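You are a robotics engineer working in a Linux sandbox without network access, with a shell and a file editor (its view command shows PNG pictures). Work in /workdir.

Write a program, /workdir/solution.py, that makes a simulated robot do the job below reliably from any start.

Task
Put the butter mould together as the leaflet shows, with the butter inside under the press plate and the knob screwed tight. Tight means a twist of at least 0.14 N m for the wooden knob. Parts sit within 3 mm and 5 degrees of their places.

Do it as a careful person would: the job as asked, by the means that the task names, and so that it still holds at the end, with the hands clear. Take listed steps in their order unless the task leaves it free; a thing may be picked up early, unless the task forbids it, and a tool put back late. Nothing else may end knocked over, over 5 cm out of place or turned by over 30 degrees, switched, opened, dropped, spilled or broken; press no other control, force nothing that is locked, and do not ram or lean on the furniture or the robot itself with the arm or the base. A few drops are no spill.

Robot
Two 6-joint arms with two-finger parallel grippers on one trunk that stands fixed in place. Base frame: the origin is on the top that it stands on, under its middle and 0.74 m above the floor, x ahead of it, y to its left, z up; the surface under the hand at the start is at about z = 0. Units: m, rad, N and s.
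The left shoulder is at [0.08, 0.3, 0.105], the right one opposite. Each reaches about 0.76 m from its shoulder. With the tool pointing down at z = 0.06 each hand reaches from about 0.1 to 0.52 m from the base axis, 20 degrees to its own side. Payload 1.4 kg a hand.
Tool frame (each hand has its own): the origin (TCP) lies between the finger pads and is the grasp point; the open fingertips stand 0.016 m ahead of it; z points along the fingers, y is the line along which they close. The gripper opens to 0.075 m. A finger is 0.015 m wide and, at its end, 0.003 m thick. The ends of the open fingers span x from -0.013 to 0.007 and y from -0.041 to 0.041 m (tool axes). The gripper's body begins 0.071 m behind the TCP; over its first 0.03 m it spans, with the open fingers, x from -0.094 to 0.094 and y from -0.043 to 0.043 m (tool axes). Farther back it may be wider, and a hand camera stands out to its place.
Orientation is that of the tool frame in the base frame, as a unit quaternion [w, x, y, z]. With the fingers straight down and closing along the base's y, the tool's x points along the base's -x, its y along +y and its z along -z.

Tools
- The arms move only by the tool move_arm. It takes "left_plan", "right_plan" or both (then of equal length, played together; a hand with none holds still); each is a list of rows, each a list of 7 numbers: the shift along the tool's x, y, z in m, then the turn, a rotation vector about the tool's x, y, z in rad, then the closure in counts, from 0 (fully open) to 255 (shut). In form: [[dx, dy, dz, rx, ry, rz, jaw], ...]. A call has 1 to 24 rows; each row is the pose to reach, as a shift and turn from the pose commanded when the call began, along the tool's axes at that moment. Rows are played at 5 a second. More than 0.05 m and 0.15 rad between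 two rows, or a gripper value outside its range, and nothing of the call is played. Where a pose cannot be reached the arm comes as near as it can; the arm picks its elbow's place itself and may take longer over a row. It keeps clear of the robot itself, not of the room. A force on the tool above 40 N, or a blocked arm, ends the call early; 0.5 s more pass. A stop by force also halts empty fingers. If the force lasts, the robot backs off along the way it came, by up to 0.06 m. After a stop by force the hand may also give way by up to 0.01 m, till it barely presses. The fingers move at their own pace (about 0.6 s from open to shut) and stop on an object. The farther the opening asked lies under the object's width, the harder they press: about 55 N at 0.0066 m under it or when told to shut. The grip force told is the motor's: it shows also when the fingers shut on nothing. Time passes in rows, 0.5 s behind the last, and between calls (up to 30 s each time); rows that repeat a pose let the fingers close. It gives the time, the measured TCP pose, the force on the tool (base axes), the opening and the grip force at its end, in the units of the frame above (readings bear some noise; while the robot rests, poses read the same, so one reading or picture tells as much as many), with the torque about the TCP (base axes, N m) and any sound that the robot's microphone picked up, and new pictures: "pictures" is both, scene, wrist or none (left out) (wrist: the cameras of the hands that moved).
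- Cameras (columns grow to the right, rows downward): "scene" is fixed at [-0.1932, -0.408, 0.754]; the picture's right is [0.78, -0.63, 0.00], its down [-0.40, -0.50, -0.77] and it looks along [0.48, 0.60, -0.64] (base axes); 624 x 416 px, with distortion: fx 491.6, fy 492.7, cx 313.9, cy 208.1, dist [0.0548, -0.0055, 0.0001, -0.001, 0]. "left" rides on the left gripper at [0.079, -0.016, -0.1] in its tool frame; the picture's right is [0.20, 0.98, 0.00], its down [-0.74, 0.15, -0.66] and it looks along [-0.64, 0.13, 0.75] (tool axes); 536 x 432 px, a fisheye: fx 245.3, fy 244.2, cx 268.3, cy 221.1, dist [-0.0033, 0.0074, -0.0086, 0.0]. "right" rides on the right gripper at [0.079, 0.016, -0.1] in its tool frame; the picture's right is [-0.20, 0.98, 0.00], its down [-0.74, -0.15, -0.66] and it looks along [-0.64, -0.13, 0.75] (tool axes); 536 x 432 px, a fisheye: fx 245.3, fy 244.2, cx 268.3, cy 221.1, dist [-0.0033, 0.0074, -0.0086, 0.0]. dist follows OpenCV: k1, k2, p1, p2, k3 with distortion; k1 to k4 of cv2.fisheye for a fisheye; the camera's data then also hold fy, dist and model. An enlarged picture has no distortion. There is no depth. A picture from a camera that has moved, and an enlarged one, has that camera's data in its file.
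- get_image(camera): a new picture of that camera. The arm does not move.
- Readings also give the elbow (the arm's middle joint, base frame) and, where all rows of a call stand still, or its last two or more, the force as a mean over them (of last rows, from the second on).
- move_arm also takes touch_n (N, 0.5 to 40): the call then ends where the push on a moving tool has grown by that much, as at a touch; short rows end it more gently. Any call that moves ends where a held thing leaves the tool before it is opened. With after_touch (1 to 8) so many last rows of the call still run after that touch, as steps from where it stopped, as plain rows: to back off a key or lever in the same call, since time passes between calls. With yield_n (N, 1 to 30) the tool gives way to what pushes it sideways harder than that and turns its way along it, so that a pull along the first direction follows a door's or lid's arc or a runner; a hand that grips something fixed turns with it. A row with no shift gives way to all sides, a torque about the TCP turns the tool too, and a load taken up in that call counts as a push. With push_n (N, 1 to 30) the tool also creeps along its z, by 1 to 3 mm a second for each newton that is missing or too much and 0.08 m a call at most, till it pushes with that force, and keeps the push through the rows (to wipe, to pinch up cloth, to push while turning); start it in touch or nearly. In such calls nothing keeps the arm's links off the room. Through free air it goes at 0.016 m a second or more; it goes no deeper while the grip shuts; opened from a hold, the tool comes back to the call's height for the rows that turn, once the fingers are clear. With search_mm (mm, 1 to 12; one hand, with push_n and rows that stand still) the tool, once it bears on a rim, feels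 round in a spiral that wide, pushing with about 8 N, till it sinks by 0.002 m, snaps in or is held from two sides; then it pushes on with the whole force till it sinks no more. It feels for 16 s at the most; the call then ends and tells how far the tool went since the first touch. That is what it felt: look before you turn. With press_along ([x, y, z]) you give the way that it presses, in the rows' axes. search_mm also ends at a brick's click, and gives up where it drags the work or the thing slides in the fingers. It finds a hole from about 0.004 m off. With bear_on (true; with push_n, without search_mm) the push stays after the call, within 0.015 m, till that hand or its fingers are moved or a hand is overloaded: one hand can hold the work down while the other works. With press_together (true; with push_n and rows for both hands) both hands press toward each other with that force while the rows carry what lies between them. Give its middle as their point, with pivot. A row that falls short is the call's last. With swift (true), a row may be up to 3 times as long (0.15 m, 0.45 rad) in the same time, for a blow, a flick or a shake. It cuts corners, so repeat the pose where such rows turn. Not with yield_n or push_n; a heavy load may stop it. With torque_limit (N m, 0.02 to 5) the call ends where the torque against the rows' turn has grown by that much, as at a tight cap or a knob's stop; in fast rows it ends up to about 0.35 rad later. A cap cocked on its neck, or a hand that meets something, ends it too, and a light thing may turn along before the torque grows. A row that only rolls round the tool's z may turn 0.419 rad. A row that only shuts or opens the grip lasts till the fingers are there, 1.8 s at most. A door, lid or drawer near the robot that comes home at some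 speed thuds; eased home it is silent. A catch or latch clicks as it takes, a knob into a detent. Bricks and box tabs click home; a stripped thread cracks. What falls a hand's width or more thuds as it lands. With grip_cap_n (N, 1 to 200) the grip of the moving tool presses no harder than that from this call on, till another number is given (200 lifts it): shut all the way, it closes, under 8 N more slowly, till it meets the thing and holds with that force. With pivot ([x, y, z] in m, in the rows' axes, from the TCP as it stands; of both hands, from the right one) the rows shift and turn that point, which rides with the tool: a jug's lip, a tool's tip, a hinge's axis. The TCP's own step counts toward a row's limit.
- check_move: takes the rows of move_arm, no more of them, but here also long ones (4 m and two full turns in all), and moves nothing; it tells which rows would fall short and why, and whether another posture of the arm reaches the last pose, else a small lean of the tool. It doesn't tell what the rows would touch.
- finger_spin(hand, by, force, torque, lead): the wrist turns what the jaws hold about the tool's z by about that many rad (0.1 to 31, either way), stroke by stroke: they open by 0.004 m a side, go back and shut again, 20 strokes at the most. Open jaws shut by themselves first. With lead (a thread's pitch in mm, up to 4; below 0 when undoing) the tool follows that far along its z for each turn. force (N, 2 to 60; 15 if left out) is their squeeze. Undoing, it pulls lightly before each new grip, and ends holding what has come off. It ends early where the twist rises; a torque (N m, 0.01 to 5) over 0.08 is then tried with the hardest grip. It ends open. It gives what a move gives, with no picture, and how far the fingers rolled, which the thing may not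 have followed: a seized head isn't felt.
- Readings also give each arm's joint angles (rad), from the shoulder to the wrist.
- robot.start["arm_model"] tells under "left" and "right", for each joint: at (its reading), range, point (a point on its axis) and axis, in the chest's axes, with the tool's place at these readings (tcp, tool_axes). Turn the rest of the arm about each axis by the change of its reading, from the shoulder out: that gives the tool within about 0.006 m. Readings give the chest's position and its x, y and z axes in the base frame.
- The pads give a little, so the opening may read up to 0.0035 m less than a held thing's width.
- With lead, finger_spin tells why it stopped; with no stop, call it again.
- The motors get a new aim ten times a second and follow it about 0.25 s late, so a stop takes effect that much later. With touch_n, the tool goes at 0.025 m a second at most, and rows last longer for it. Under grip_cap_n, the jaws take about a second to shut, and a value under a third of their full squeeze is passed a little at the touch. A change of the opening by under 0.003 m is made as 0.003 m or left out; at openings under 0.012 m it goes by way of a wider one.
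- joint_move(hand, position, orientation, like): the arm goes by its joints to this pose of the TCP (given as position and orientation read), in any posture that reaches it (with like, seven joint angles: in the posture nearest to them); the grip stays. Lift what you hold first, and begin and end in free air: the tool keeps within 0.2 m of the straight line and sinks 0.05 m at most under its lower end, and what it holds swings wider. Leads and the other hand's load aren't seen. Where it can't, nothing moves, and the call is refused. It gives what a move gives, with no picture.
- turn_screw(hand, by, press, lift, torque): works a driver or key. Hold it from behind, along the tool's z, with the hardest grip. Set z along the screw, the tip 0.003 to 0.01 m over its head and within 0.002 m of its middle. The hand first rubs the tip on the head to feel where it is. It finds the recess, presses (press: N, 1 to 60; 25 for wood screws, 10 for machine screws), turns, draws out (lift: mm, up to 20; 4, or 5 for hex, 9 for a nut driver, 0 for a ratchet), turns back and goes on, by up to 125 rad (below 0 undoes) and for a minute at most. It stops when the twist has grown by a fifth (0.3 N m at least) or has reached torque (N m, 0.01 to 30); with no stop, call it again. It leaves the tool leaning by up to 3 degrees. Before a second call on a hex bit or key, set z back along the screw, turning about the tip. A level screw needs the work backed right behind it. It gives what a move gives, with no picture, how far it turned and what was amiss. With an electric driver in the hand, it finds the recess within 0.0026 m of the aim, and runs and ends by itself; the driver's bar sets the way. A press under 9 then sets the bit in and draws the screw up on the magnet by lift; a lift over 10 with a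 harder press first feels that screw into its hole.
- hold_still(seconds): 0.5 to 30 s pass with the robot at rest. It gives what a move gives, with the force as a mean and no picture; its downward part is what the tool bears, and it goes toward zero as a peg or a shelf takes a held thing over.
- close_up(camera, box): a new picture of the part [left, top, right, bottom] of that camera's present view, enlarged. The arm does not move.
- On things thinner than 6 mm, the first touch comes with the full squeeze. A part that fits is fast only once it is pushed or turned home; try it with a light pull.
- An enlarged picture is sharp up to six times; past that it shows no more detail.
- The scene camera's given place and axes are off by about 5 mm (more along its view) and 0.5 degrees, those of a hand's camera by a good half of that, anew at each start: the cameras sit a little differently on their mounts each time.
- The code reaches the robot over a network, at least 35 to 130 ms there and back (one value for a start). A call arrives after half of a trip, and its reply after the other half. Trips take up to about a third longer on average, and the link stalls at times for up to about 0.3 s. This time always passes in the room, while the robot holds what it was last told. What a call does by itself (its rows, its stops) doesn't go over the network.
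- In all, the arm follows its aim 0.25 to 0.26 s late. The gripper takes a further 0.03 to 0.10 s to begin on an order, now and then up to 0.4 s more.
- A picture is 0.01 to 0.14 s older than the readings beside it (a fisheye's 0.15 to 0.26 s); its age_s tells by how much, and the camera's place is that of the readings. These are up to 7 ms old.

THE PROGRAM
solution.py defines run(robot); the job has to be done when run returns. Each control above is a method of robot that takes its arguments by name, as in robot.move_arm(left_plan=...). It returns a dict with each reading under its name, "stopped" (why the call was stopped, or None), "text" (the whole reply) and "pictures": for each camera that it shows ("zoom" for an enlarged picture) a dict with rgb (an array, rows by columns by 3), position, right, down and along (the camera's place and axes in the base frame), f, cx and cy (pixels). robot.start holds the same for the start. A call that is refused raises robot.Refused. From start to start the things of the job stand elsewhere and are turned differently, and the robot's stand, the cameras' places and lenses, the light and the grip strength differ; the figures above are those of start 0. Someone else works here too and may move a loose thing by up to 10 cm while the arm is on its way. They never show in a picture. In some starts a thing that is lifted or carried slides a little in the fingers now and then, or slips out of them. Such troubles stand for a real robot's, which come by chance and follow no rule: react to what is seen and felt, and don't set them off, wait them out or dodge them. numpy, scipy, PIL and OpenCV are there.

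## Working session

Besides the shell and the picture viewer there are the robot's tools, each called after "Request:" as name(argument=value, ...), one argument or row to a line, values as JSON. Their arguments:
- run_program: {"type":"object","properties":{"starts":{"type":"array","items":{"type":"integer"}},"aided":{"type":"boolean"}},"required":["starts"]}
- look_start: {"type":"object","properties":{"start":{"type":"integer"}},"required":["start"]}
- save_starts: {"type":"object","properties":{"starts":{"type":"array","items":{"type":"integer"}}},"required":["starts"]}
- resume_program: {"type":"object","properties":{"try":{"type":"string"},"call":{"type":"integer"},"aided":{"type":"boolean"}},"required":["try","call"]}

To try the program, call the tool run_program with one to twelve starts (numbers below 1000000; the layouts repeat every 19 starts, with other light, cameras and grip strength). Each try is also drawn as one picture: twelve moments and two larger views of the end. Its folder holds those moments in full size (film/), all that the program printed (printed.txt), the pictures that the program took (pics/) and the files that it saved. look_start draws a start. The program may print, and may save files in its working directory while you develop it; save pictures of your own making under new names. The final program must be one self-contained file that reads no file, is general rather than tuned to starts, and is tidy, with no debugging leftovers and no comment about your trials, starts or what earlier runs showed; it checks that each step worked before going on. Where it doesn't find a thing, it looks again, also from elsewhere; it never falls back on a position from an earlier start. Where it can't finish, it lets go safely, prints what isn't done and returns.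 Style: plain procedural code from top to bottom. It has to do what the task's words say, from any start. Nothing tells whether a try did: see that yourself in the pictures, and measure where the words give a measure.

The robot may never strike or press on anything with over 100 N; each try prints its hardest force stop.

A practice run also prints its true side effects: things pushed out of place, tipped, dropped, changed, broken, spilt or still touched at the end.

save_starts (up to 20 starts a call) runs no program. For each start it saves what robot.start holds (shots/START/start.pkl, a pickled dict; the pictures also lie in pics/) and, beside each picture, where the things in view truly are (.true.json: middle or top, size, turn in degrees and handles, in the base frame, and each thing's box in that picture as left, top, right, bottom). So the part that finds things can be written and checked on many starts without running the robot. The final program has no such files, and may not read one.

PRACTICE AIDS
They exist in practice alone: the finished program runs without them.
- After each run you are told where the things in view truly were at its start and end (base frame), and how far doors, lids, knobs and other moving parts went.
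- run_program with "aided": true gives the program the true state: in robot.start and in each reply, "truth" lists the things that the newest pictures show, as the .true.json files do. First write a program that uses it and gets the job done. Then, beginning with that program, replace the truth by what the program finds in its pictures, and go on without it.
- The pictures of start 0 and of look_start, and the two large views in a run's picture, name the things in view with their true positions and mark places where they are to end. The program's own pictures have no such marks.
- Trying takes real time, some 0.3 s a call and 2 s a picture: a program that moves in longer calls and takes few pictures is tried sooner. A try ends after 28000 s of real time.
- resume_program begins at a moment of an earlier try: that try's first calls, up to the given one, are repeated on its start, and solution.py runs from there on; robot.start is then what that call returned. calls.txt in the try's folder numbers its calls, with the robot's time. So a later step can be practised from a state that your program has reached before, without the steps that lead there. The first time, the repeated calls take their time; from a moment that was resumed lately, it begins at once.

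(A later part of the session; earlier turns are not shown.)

View /workdir/pics/a.png

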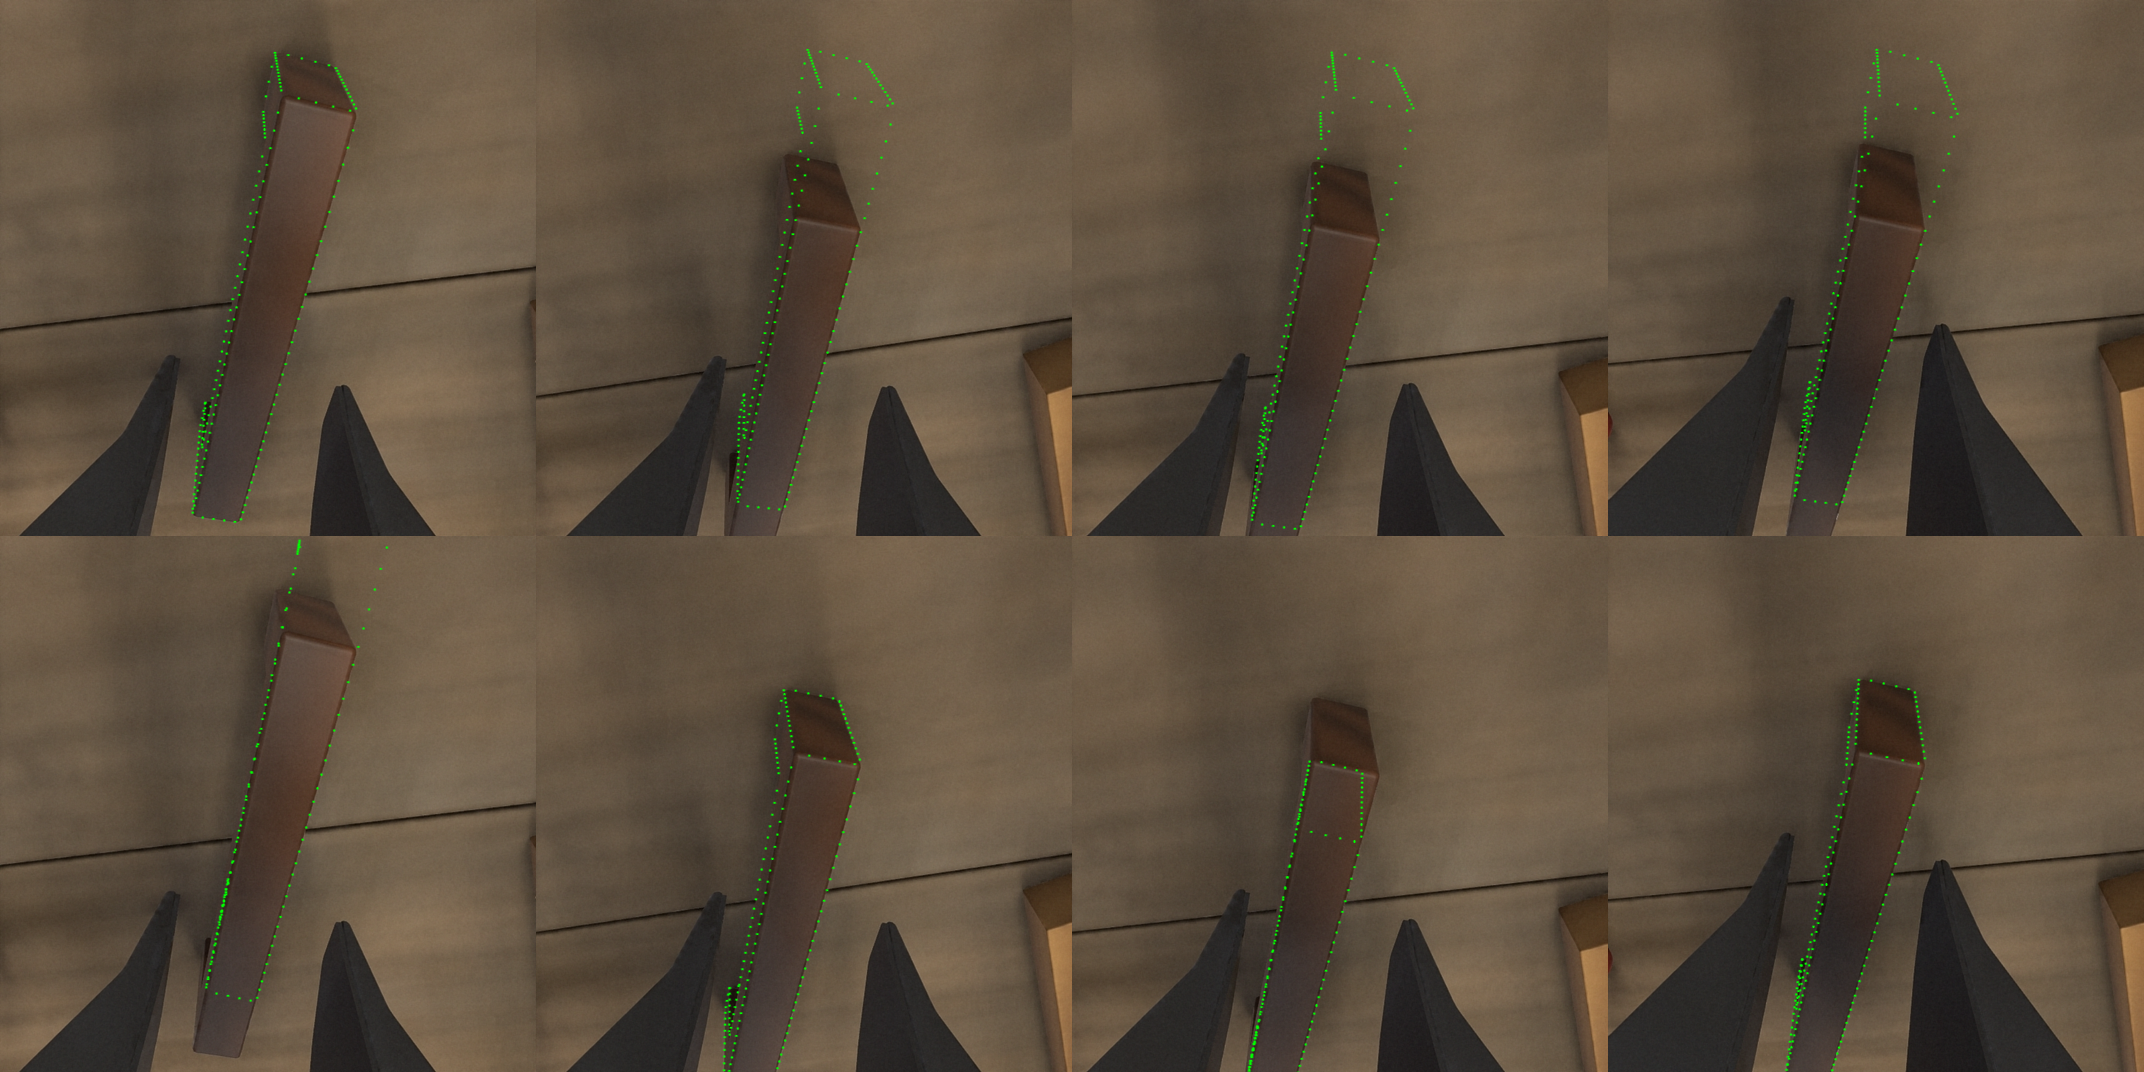

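```bash
cd /workdir; ls; wc -l src/*
```

```text
build.py
dev
ed.py
mont.py
pics
runs
shots
solution.py
src
src_ctx3
start0
tr.py
  256 src/a_shapes.py
  284 src/b_vision.py
   90 src/c_arm.py
  362 src/d_plan.py
  135 src/e_move.py
  300 src/f_survey.py
  331 src/g_task.py
   67 src/z_debug.py
 1825 total
```

```bash
cd /workdir; cat src/a_shapes.py src/b_vision.py
```

```text
"""Puts the butter mould together: sides, ends, clamps, butter, press plate, knob.

Every part has an edge model that is fitted to the hand cameras' pictures.  A first
look round finds the parts and calibrates both arms.  Each part is then picked up,
lined up with its place by sight, felt home, and checked before the next one.
Poses are 4 x 4 matrices in the base frame, in metres; shapes are given in millimetres.
"""
import itertools
from types import SimpleNamespace

import cv2
import numpy as np
from scipy.optimize import least_squares
from scipy.spatial import ConvexHull
from scipy.spatial.transform import Rotation

MM = 1e-3
DEG = np.pi / 180
HANDS = ('left', 'right')
RANDOM = np.random.default_rng(0)


class Trouble(Exception):
    """A step did not work out; the text says why."""


# ---------------------------------------------------------------- poses

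def pose(rotation=np.eye(3), position=(0, 0, 0)):
    T = np.eye(4)
    T[:3, :3] = rotation
    T[:3, 3] = position
    return T


def shift(x=0.0, y=0.0, z=0.0):
    return pose(position=(x, y, z))


def turn(axis, angle):
    """Rotation(s) about the x, y or z axis (0, 1, 2)."""
    T = np.tile(np.eye(4), np.shape(angle) + (1, 1))
    i, j = (axis + 1) % 3, (axis + 2) % 3
    T[..., i, i] = T[..., j, j] = np.cos(angle)
    T[..., j, i] = np.sin(angle)
    T[..., i, j] = -np.sin(angle)
    return T


def flat(x, y, z, yaw):
    """Upright pose(s) at a place, turned by yaw."""
    x, y, z, yaw = np.broadcast_arrays(x, y, z, yaw)
    T = turn(2, yaw)
    T[..., :3, 3] = np.stack([x, y, z], -1)
    return T


def inv(T):
    return np.linalg.inv(T)


def moved(T, points):
    return points @ np.swapaxes(T[..., :3, :3], -1, -2) + (T[:3, 3] if T.ndim == 2 else T[..., None, :3, 3])


def from_step(step):
    """Pose from a shift and a rotation vector."""
    return pose(Rotation.from_rotvec(step[3:]).as_matrix(), step[:3])


def to_step(T):
    return np.r_[T[:3, 3], Rotation.from_matrix(T[:3, :3]).as_rotvec()]


def about(point, T):
    """The motion T carried out about a point instead of the origin."""
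    return shift(*point) @ T @ shift(*-np.asarray(point))


def unit(v):
    return v / (np.linalg.norm(v, axis=-1, keepdims=True) + 1e-12)


def yaw_of(T):
    return np.arctan2(T[1, 0] - T[0, 1], T[0, 0] + T[1, 1])


def spread(mm, degrees):
    """Sizes for the three shifts and the three turns of a step."""
    return np.r_[np.broadcast_to(mm, 3) * MM, np.broadcast_to(degrees, 3) * DEG]


QUARTER_TURNS = np.array([pose(R) for R in Rotation.create_group('O').as_matrix().round()])


# ---------------------------------------------------------------- shapes
# A shape holds samples of its edges (point, direction, the normals of the two faces
# that meet there, length, colour, the radius it is rounded to) and the convex pieces that it is made of.

# Mean and spread of each material: log brightness, log red/green, log green/blue,
# all taken against the table top's own.
COLOURS = {
    'table': ((-0.1, 0.0, 0.0), (0.4, 0.03, 0.04)),
    'wood': ((0.0, 0.1, 0.2), (0.45, 0.05, 0.065)),
    'walnut': ((-0.7, 0.15, 0.04), (0.45, 0.08, 0.1)),
    'red': ((-0.65, 0.78, -0.03), (0.5, 0.22, 0.12)),
    'yellow': ((0.3, -0.02, 0.47), (0.35, 0.05, 0.13)),
    'slate': ((-0.5, -0.22, -0.23), (0.4, 0.045, 0.05)),
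    'white': ((0.45, -0.11, -0.09), (0.3, 0.04, 0.06)),
    'black': ((-1.5, -0.18, -0.22), (0.4, 0.07, 0.09)),
}
COLOUR = {name: i for i, name in enumerate(COLOURS)}
EDGE_KEYS = ('point', 'along', 'face1', 'face2', 'length', 'smooth', 'colour', 'radius')


def make_shape(edges, pieces):
    shape = {key: np.array(values) for key, values in zip(EDGE_KEYS, zip(*edges))}
    shape['pieces'] = pieces
    return with_planes(shape)


def with_planes(shape):
    planes = [np.unique(ConvexHull(piece).equations.round(7), axis=0) for piece in shape['pieces']]
    shape['planes'] = np.vstack(planes)
    shape['first'] = np.cumsum([0] + [len(p) for p in planes[:-1]])
    shape['corners'] = np.vstack(shape['pieces'])
    shape['middle'] = (shape['corners'].min(0) + shape['corners'].max(0)) / 2
    return shape


def box_corners(box):
    return np.array(list(itertools.product(*np.reshape(box, (3, 2))))) * MM


def mirrored(x0, x1, y0, y1, z0, z1):
    """A box with its mirror images in x and y."""
    return list({(*sorted((a * x0, a * x1)), *sorted((b * y0, b * y1)), z0, z1)
                 for a in (1, -1) for b in (1, -1)})


def joined_boxes(boxes, colour, radius=0.8):
    """The shape that some boxes (x0, x1, y0, y1, z0, z1) make together, with its outer edges rounded."""
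    spans = np.reshape(boxes, (-1, 3, 2)).astype(float)
    grid = [np.unique(spans[:, axis]) for axis in range(3)]
    cells = np.stack(np.meshgrid(*[(g[1:] + g[:-1]) / 2 for g in grid], indexing='ij'), -1)[..., None, :]
    full = np.pad(((cells > spans[..., 0]) & (cells < spans[..., 1])).all(-1).any(-1), 1)
    edges = []
    for a in range(3):
        b, c = (a + 1) % 3, (a + 2) % 3
        for j, k in itertools.product(range(len(grid[b])), range(len(grid[c]))):
            round_line = full.transpose(a, b, c)[1:-1, j:j + 2, k:k + 2].reshape(-1, 4)
            i = 0
            for filled, run in itertools.groupby(map(tuple, round_line)):
                n = len(list(run))
                begin, end = grid[a][i] + 0.7, grid[a][i + n] - 0.7
                i += n
                if sum(filled) in (1, 3):
                    out = np.array(filled, float) @ [[1, 1], [1, -1], [-1, 1], [-1, -1]]
                    count = max(1, round((end - begin) / 1.5))
                    for s in begin + (np.arange(count) + 0.5) * (end - begin) / count:
                        point = np.roll([s, grid[b][j], grid[c][k]], a) * MM
                        edges.append((point, np.eye(3)[a], np.eye(3)[b] * out[0], np.eye(3)[c] * out[1],
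                                      (end - begin) / count * MM, False, COLOUR[colour],
                                      radius * MM * (sum(filled) == 1)))
    return make_shape(edges, [box_corners(box) for box in boxes])


def turned(profile, rims, colour):
    """A shape of revolution about z from its (radius, height) profile; rims lists its sharp corners."""
    profile = np.array([(0, profile[0][1]), *profile, (0, profile[-1][1])]) * MM
    slopes = unit(np.diff(profile, axis=0))
    normals = [np.array([dz, 0, -dr]) for dr, dz in slopes]
    step = 6 * DEG
    edges = []
    for i in rims:
        radius, z = profile[i + 1]
        for R in turn(2, np.arange(60) * step)[:, :3, :3]:
            edges.append((R @ [radius, 0, z], R[:, 1], R @ normals[i], R @ normals[i + 1],
                          radius * step, False, COLOUR[colour], 0))
    pieces = []
    half = turn(2, step / 2)[:3, :3]
    for i in range(1, len(profile) - 2):
        length = np.linalg.norm(profile[i + 1] - profile[i])
        count = max(1, round(length / (2 * MM)))
        for R in turn(2, np.arange(60) * step)[:, :3, :3]:
            for s in (np.arange(count) + 0.5) / count:
                radius, z = profile[i] + s * (profile[i + 1] - profile[i])
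                edges.append((R @ [radius, 0, z], R @ [slopes[i, 0], 0, slopes[i, 1]], R @ half @ normals[i],
                              R @ half.T @ normals[i], length / count, True, COLOUR[colour], 0))
        pieces.append(np.array([R @ [radius, 0, z] for radius, z in profile[i:i + 2]
                                for R in turn(2, np.arange(12) * 30 * DEG)[:, :3, :3]]))
    return make_shape(edges, pieces)


def combined(members):
    """One rigid shape from (shape, pose) pairs."""
    shape = {key: np.concatenate([s[key] for s, _ in members]) for key in EDGE_KEYS[4:]}
    shape['point'] = np.vstack([moved(T, s['point']) for s, T in members])
    for key in ('along', 'face1', 'face2'):
        shape[key] = np.vstack([s[key] @ T[:3, :3].T for s, T in members])
    shape['pieces'] = [moved(T, piece) for s, T in members for piece in s['pieces']]
    return with_planes(shape)


def slotted_board(x, y, z, floor, slot_x, slot_y0, slot_y1, colour):
    """A board with two slots along x."""
    return joined_boxes([(-x, x, -y, y, 0, floor), (-x, x, -slot_y0, slot_y0, 0, z)]
                        + mirrored(-x, x, slot_y1, y, 0, z) + mirrored(slot_x, x, -y, y, 0, z), colour)


# Each part's origin is the middle of its foot; x runs along it, the fingers close along y.
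# A side has its grooves on the +y face.
SHAPES = {
    'base': slotted_board(120, 62, 22, 12, 100.4, 27.6, 42.4, 'wood'),
    'side holder': slotted_board(115, 55, 24, 10, 101, 22.1, 37.9, 'slate'),
    'end holder': slotted_board(45, 55, 24, 10, 33.6, 22.8, 37.2, 'slate'),
    'side': joined_boxes([(-100, 100, -7, 2, 0, 64), (-77.6, 77.6, -7, 2, 0, 70), (-59.6, 59.6, -7, 7, 0, 70)]
                         + mirrored(72.6, 100, -7, 7, 0, 64) + mirrored(72.6, 77.6, -7, 7, 0, 70)
                         + mirrored(93.2, 100, -7, 7, 0, 70), 'wood'),
    'end': joined_boxes([(-32.5, 32.5, -6, 6, 0, 60)], 'wood'),
    'clamp': joined_boxes([(-55, 55, -7, 7, 25, 40)] + mirrored(43, 55, -7, 7, 0, 40), 'walnut'),
    'butter': joined_boxes([(-57, 57, -24, 24, 0, 48)], 'yellow', 2.5),
    'plate': combined([(joined_boxes([(-59, 59, -27, 27, 0, 20)], 'wood', 0.5), np.eye(4)),
                       (turned([(4, 20), (4, 32)], (0, 1), 'yellow'), np.eye(4))]),
    'knob': turned([(13, 0), (12.5, 6), (9, 14), (16, 20), (16, 33), (12, 38)], (0, 3, 4, 5), 'red'),
    'dish': joined_boxes([(-80, 80, -50, 50, 0, 4)], 'white'),
}
IN_HOLDER = (shift(0, -0.03, 0.01), shift(0, 0.03, 0.01))
for board in ('side', 'end'):
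    SHAPES[board + 's'] = combined([(SHAPES[board + ' holder'], np.eye(4))] + [(SHAPES[board], T) for T in IN_HOLDER])


def hand_shape(width):
    """The fingers and the gripper's body in the tool frame, for an opening."""
    finger = np.array([(x, y, z) for xs, ys, z in (((-7, 6), (0, 3), 16), ((-15, 7), (0, 5.5), -4),
                                                   ((-62, 9), (0, 23), -54), ((-75, 9), (0, 24), -70))
                       for x in xs for y in ys]) * MM + (0, width / 2, 0)
    return with_planes({'pieces': [finger, finger * (1, -1, 1), box_corners((-85, 9, -48, 48, -100, -64))]})


def hidden_by(shape, points, eye):
    """Which points (in the shape's frame) the shape hides from the eye."""
    normals, offsets = shape['planes'][:, :3], shape['planes'][:, 3]
    height = points @ normals.T + offsets
    rate = (eye @ normals.T + offsets) - height
    rate[np.abs(rate) < 1e-12] = 1e-12
    t = -height / rate
    enter = np.maximum.reduceat(np.where(rate < 0, t, 0), shape['first'], axis=1)
    leave = np.minimum.reduceat(np.where(rate > 0, t, 1), shape['first'], axis=1)
    return (np.maximum(enter, 0) < np.minimum(leave, 1)).any(1)


def gap_to(shape, points):
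    """Roughly how far each point (in the shape's frame) lies outside the shape."""
    height = points @ shape['planes'][:, :3].T + shape['planes'][:, 3]
    return np.maximum.reduceat(height, shape['first'], axis=-1).min(-1)


# ---------------------------------------------------------------- pictures
# A view holds the pictures taken from one place (the whole one first, then enlarged
# ones), the camera's pose, and the shapes with poses that may hide things from it.

def camera_pose(picture):
    u, _, vt = np.linalg.svd(np.c_[picture['right'], picture['down'], picture['along']])
    return pose(u @ vt, picture['position'])


def project(picture, points):
    """Pixels of points given in the camera's frame."""
    x, y, z = points[..., 0], points[..., 1], points[..., 2]
    if picture.get('model') == 'fisheye':
        radius = np.hypot(x, y) + 1e-12
        angle = np.arctan2(radius, z)
        scale = angle * np.polyval([*picture['dist'][::-1], 1], angle ** 2) / radius
        x, y = x * scale, y * scale
    else:
        x, y = x / np.maximum(z, 1e-3), y / np.maximum(z, 1e-3)
        if picture.get('model'):
            k1, k2, p1, p2, k3 = picture['dist']
            r2 = np.minimum(x * x + y * y, 2)
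            scale = 1 + r2 * (k1 + r2 * (k2 + r2 * k3))
            x, y = x * scale + 2 * p1 * x * y + p2 * (r2 + 2 * x * x), y * scale + 2 * p2 * x * y + p1 * (r2 + 2 * y * y)
    return np.stack([picture['f'] * x + picture['cx'], picture.get('fy', picture['f']) * y + picture['cy']], -1)


def in_picture(picture, pixels, margin=3):
    rows, columns = picture['rgb'].shape[:2]
    u, v = pixels[..., 0], pixels[..., 1]
    inside = (u > margin) & (v > margin) & (u < columns - 1 - margin) & (v < rows - 1 - margin)
    if picture.get('model') == 'fisheye':
        inside &= np.hypot(u - picture['cx'], v - picture['cy']) < columns / 2 - 6 - margin
    return inside


def sample(image, pixels):
    pixels = pixels.astype(np.float32)
    return cv2.remap(image, pixels[..., 0], pixels[..., 1], cv2.INTER_LINEAR, borderMode=cv2.BORDER_REPLICATE)


def tints(picture):
    """Log brightness and the two log colour ratios of each pixel."""
    light = np.log(cv2.GaussianBlur(picture['rgb'].astype(np.float32), (0, 0), 0.8) + 4)
    return np.dstack([light.mean(2), light[..., 0] - light[..., 1], light[..., 1] - light[..., 2]])


def table_tint(views):
    """The commonest warm tint on the work top, as these views of one camera show it."""
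    spots = np.stack(np.meshgrid(np.arange(0.08, 0.58, 0.01), np.arange(-0.55, 0.7, 0.01), [0]), -1).reshape(-1, 3)
    seen = []
    for view in views:
        picture = view['pictures'][0]
        pixels = project(picture, moved(inv(view['camera']), spots))
        seen.append(sample(tints(picture), pixels[None, in_picture(picture, pixels)])[0])
    seen = np.vstack(seen)
    seen = seen[(seen[:, 1] > 0.04) & (seen[:, 0] > 3.3)]
    bins = np.arange(0, 0.6, 0.01)
    counts = cv2.GaussianBlur(np.histogram2d(seen[:, 1], seen[:, 2], [bins, bins])[0], (0, 0), 2)
    mode = bins[list(np.unravel_index(counts.argmax(), counts.shape))] + 0.005
    return np.median(seen[(np.abs(seen[:, 1:] - mode) < 0.04).all(1)], 0)


def materials(view, picture):
    """For each pixel, how likely each of the materials is."""
    if 'materials' not in picture:
        tint = tints(picture) - np.float32(view['arm'].table)
        odds = np.array([(1 + cv2.transform(((tint - np.float32(mean)) / np.float32(spread)) ** 2, np.ones((1, 3))) / 8)
                         ** np.float32(-5.5) / np.float32(np.prod(spread)) for mean, spread in COLOURS.values()])
        picture['materials'] = np.float16(odds / (odds.sum(0) + np.float32(1e-3)))
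    return picture['materials']


def material_at(maps, colour, pixels):
    u = np.clip(pixels[..., 0] + 0.5, 0, maps.shape[2] - 1).astype(int)
    v = np.clip(pixels[..., 1] + 0.5, 0, maps.shape[1] - 1).astype(int)
    return np.float32(maps[colour, v, u])


def unhidden(view, points, others):
    """Which points (in the base frame) neither the hand nor the other things hide."""
    free = np.ones(len(points), bool)
    for shape, T in list(others) + view['screens']:
        back = inv(T)
        free[free] = ~hidden_by(shape, moved(back, points[free]), moved(back, view['camera'][:3, 3]))
    return free


# ---------------------------------------------------------------- fitting shapes to pictures

def edge_marks(view, pictures, shape, T, others, reach):
    """Looks across each visible edge of the shape, in the sharpest picture that shows it.

    Gives, for each sample, how a small step of the shape moves it across its edge (in
    pixels), and the offsets and strengths of the picture's edges within reach pixels.
    """
    in_camera = inv(view['camera']) @ T
    to_eye = inv(in_camera)[:3, 3] - shape['point']
    facing1, facing2 = (to_eye * shape['face1']).sum(1), (to_eye * shape['face2']).sum(1)
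    front1, front2 = facing1 > 0, facing2 > 0
    index = np.nonzero(np.where(shape['smooth'], front1 != front2, front1 | front2))[0]
    bulge = unit(shape['face1'] * abs(facing2)[:, None] + shape['face2'] * abs(facing1)[:, None])
    rounded = shape['point'] + shape['radius'][:, None] * (bulge - shape['face1'] - shape['face2'])
    points = moved(in_camera, rounded[index])
    ahead = points + 1e-4 * shape['along'][index] @ in_camera[:3, :3].T
    best, scale = np.full(len(index), -1), np.zeros(len(index))
    for k, picture in enumerate(pictures):
        pixels = project(picture, points)
        stretch = np.linalg.norm(project(picture, ahead) - pixels, axis=1) / 1e-4
        better = in_picture(picture, pixels) & (points[:, 2] > 0.01) & (stretch > scale)
        best[better], scale[better] = k, stretch[better]
    run = np.cumsum(scale * shape['length'][index])
    spacing = max(4.0, run[-1] / 900)
    keep = (best >= 0) & (np.diff(run // spacing, prepend=0) > 0)
    outward = shape['face1'][index] + shape['face2'][index]
    keep[keep] = unhidden(view, moved(T, shape['point'][index] + 1e-4 * outward)[keep], [(shape, T), *others])
    marks = []
    for k, picture in enumerate(pictures):
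        mine = keep & (best == k)
        if not mine.any():
            continue
        i = index[mine]
        pixels = project(picture, points[mine])
        slope = np.stack([project(picture, points[mine] + 1e-5 * axis) - pixels for axis in in_camera[:3, :3].T], -1) / 1e-5
        tangent = unit(np.einsum('nij,nj->ni', slope, shape['along'][i]))
        normal = np.c_[-tangent[:, 1], tangent[:, 0]]
        normal *= np.where(np.einsum('ni,nij,nj->n', normal, slope, outward[mine]) < 0, -1, 1)[:, None]
        across = np.einsum('ni,nij->nj', normal, slope)
        offsets = np.arange(-reach - 4, reach + 4.1, 0.5)
        line = pixels[:, None] + offsets[:, None] * normal[:, None]
        if 'light' not in picture:
            picture['light'] = np.log(cv2.GaussianBlur(picture['rgb'].astype(np.float32), (0, 0), 0.6) + 12)
        light = sum(sample(picture['light'], line + s * tangent[:, None]) for s in (-2.2, -0.7, 0.7, 2.2)) / 4
        change = np.linalg.norm(light[:, 9:-7] - light[:, 7:-9], axis=-1)
        before, middle, after = change[:, :-2], change[:, 1:-1], change[:, 2:]
        floor = 0.035 ** 2 + (4 * np.percentile(change, 25)) ** 2
        own = material_at(materials(view, picture), shape['colour'][i][:, None], line)
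        sums = np.cumsum(own, axis=1)
        inside, outside = (sums[:, 7:-11] - sums[:, 1:-17]) / 6, (sums[:, 16:-2] - sums[:, 10:-8]) / 6
        outline = (front1 != front2)[i][:, None]
        strength = middle ** 2 / (middle ** 2 + floor) * (middle >= before) * (middle > after)
        weight = strength * np.where(outline, 0.15 + 0.35 * inside + 0.5 * inside * (1 - outside), 0.15 + 0.35 * inside)
        place = offsets[9:-9] + 0.25 * (before - after) / np.minimum(before - 2 * middle + after, -1e-9)
        top = np.argsort(-weight, axis=1)[:, :5]
        marks.append((np.c_[across, np.cross(shape['point'][i], across)],
                      *(np.take_along_axis(a, top, 1) for a in (place, weight, strength * (0.3 + 0.7 * inside)))))
    return [np.vstack(part) for part in zip(*marks)]


def converge(marks, steps, prior, origin, blurs):
    """Draws each trial step toward the nearest edges; gives the steps, their scores and information."""
    across, place, weight, _ = marks
    for blur in blurs:
        miss = place - (steps @ across.T)[..., None]
        match = weight * np.exp(-0.5 * (miss / blur) ** 2)
        share = match / (match.sum(-1, keepdims=True) + 0.12)
        noise = 2 * max(blur, 0.8) ** 2
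        information = (across.T * share.sum(-1)[:, None]) @ across / noise
        pull = (share * miss).sum(-1) @ across / noise + (origin - steps) @ prior
        steps = steps + np.linalg.solve(information + prior, pull[..., None])[..., 0]
    scores = match.max(-1).sum(-1) - 0.5 * ((steps - origin) @ prior * (steps - origin)).sum(-1)
    return steps, scores, information


def fit(view, shape, guess, spread, others=(), search=True):
    """Fits a shape's pose to a view.

    spread is how far the guess may be off: three shifts and three turns along the shape's
    own axes.  Gives the pose, the share of its edges that the pictures bear out, the
    number of edge samples and the information that they give.
    """
    prior = np.diag(np.asarray(spread, float) ** -2)
    T = guess
    whole = view['pictures'][:1]
    rounds = [(whole, 18, 2.5), (whole, 7, 1.2)] if search else []
    rounds += [(whole, 3, 0)] + [(view['pictures'], 5, 0)] * (1 + (len(view['pictures']) > 1))
    for pictures, reach, blur in rounds:
        marks = edge_marks(view, pictures, shape, T, others, reach)
        if not marks or len(marks[0]) < 15:
            return {'pose': guess, 'match': 0.0, 'count': 0}
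        across, place, weight, strength = marks
        origin = to_step(inv(T) @ guess)
        steps = np.zeros((1, 6))
        if blur:
            width = np.linalg.cholesky(inv(prior + across.T @ across / len(across) / (0.45 * reach) ** 2))
            steps = np.r_[steps, RANDOM.normal(size=(700, 6)) @ width.T * RANDOM.uniform(0.2, 1, (700, 1))]
            miss = np.float32(place[::2]) - np.float32(steps @ across[::2].T)[..., None]
            scores = (np.float32(weight[::2]) / (1 + (miss / np.float32(blur)) ** 2)).max(-1).sum(-1)
            steps = steps[np.r_[0, np.argsort(-scores)[:15]]]
        blurs = [b for b in (3, 2.5, 2, 1.6) if b <= 1.4 * blur] + [1.4, 1.2, 1, 0.9, 0.8, 0.8]
        steps, scores, information = converge(marks, steps, prior, origin, blurs)
        best = scores.argmax()
        T = T @ from_step(steps[best])
    miss = place - (across @ steps[best])[:, None]
    match = (strength * np.exp(-0.5 * (miss / 1.2) ** 2)).max(1).mean()
    return {'pose': T, 'match': match, 'count': len(across), 'information': information[best]}


def outline_maps(view, others):
    """Blurred materials of the view's whole picture, and where the hand and the other things leave it clear."""
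    picture = view['pictures'][0]
    clear = in_picture(picture, np.stack(np.indices(picture['rgb'].shape[:2])[::-1], -1)).astype(np.uint8)
    for shape, T in view['screens'] + list(others):
        for piece in shape['pieces']:
            points = moved(inv(view['camera']) @ T, piece[::len(piece) // 17 + 1])
            mixed = (points[:, None] + np.linspace(0, 1, 5)[:, None, None, None] * (points - points[:, None])).reshape(-1, 3)
            pixels = project(picture, mixed[mixed[:, 2] > 0])
            if len(pixels):
                cv2.fillConvexPoly(clear, cv2.convexHull(np.clip(pixels, -2000, 2000).astype(np.int32)), 0)
    return np.array([cv2.GaussianBlur(np.float32(m), (0, 0), 1.2) for m in materials(view, picture)] + [clear], np.float16)


def outline_scores(views, shape, poses, depth):
    """How well the shape's colour fills its outline, and ends there, at each of the poses."""
    sharp = np.nonzero(~shape['smooth'])[0]
    run = np.cumsum(shape['length'][sharp])
    i = sharp[np.searchsorted(run, (np.arange(130) + 0.5) / 130 * run[-1])]
    point, along, face1, face2, colour = (shape[key][i] for key in ('point', 'along', 'face1', 'face2', 'colour'))
    gained, seen, most = np.zeros((3, len(poses)))
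    for view, maps in views:
        picture = view['pictures'][0]
        in_camera = inv(view['camera']) @ poses
        to_eye = inv(in_camera)[:, None, :3, 3] - point
        h, s = np.nonzero(((to_eye * face1).sum(-1) > 0) != ((to_eye * face2).sum(-1) > 0))
        out = np.cross(along[s], unit(to_eye[h, s]))
        length = np.linalg.norm(out, axis=1)
        out = unit(out) * np.sign((out * (face1 + face2)[s]).sum(1))[:, None] * depth
        pair = project(picture, moved(in_camera[h], point[s, None] + out[:, None] * [[-1], [1]]))
        near = np.minimum(1, picture['f'] / 900 / np.linalg.norm(to_eye[h, s], axis=1)) ** 2
        clear = length * material_at(maps, -1, pair).min(1)
        inside, outside = material_at(maps, colour[s, None], pair).T
        paper = material_at(maps, COLOUR['white'], pair[:, 1]) * (colour[s] != COLOUR['yellow'])
        whole = np.bincount(h, length, len(poses)) + 1e-9
        gained += np.bincount(h, near * clear * (inside * (1 - paper) - outside), len(poses)) / whole
        seen += np.bincount(h, near * clear, len(poses)) / whole
        most = np.maximum(most, np.bincount(h, near, len(poses)) / (np.bincount(h, minlength=len(poses)) + 1e-9))
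    return gained / np.maximum(seen, 0.6 * most + 1e-3)


def filled(views, shape, points):
    """How much of the shape's colour the views show at each set of points."""
    total, weight = np.zeros((2, len(points)))
    for view, maps in views:
        pixels = project(view['pictures'][0], moved(inv(view['camera']), points))
        clear = material_at(maps, -1, pixels)
        total += (sum(material_at(maps, colour, pixels) for colour in np.unique(shape['colour'])) * clear).sum(1)
        weight += clear.sum(1)
    return total / np.maximum(weight, 0.5 * points.shape[1])


def find(views, shape, rests, area, others, count, jitter):
    """The likeliest poses, with scores, of a shape that lies in about one of the poses rests, shifted on the table.

    area is (x0, x1, y0, y1); jitter is how far the pose may lie from those tried.
    """
    views = [(view, outline_maps(view, others)) for view in views]
    spots = np.stack(np.meshgrid(np.arange(*area[:2], 0.007), np.arange(*area[2:], 0.007), [0]), -1).reshape(-1, 3)
    top = np.median(moved(rests, shape['corners'])[..., 2].max(1))
    spots = spots[filled(views, shape, spots[:, None] + np.linspace(0.1, 0.9, 5)[:, None] * (0, 0, top)) > 0.08]
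    if not len(spots):
        return []
    middles = np.array([piece.mean(0) for piece in shape['pieces']])
    probes = shape['point'][::len(shape['point']) // 14 + 1]
    probes = moved(rests, 0.75 * probes + 0.25 * middles[np.linalg.norm(probes[:, None] - middles, axis=-1).argmin(1)])
    pairs = RANDOM.permutation(len(spots) * len(rests))[:200000]
    fills = np.concatenate([filled(views, shape, spots[some // len(rests), None] + probes[some % len(rests)])
                            for some in np.array_split(pairs, len(pairs) // 10000 + 1)])
    spot, rest = np.divmod(pairs[np.argsort(-fills)[:1000 + 250 * count]], len(rests))
    poses = flat(*spots[spot].T, 0) @ rests[rest]
    scores = outline_scores(views, shape, poses, 0.006)
    found = []
    while len(found) < count and scores.max() > 0.1:
        T = poses[scores.argmax()]
        near = np.linalg.norm((poses - T)[:, :3] @ np.r_[shape['middle'], 1], axis=1) < 0.03
        scores[near & (poses[:, 2, :3] @ T[2, :3] > 0.9)] = 0
        for size in (1, 1, 0.7, 0.5, 0.3, 0.2):
            steps = RANDOM.normal(size=(40, 6)) * size * jitter
            tried = np.array([T] + [about(moved(T, shape['middle']), from_step(step)) @ T for step in steps])
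            score = outline_scores(views, shape, tried, 0.003 + 0.002 * size)
            T = tried[score.argmax()]
        found.append((score.max(), T))
    return sorted(found, key=lambda pair: -pair[0])
```

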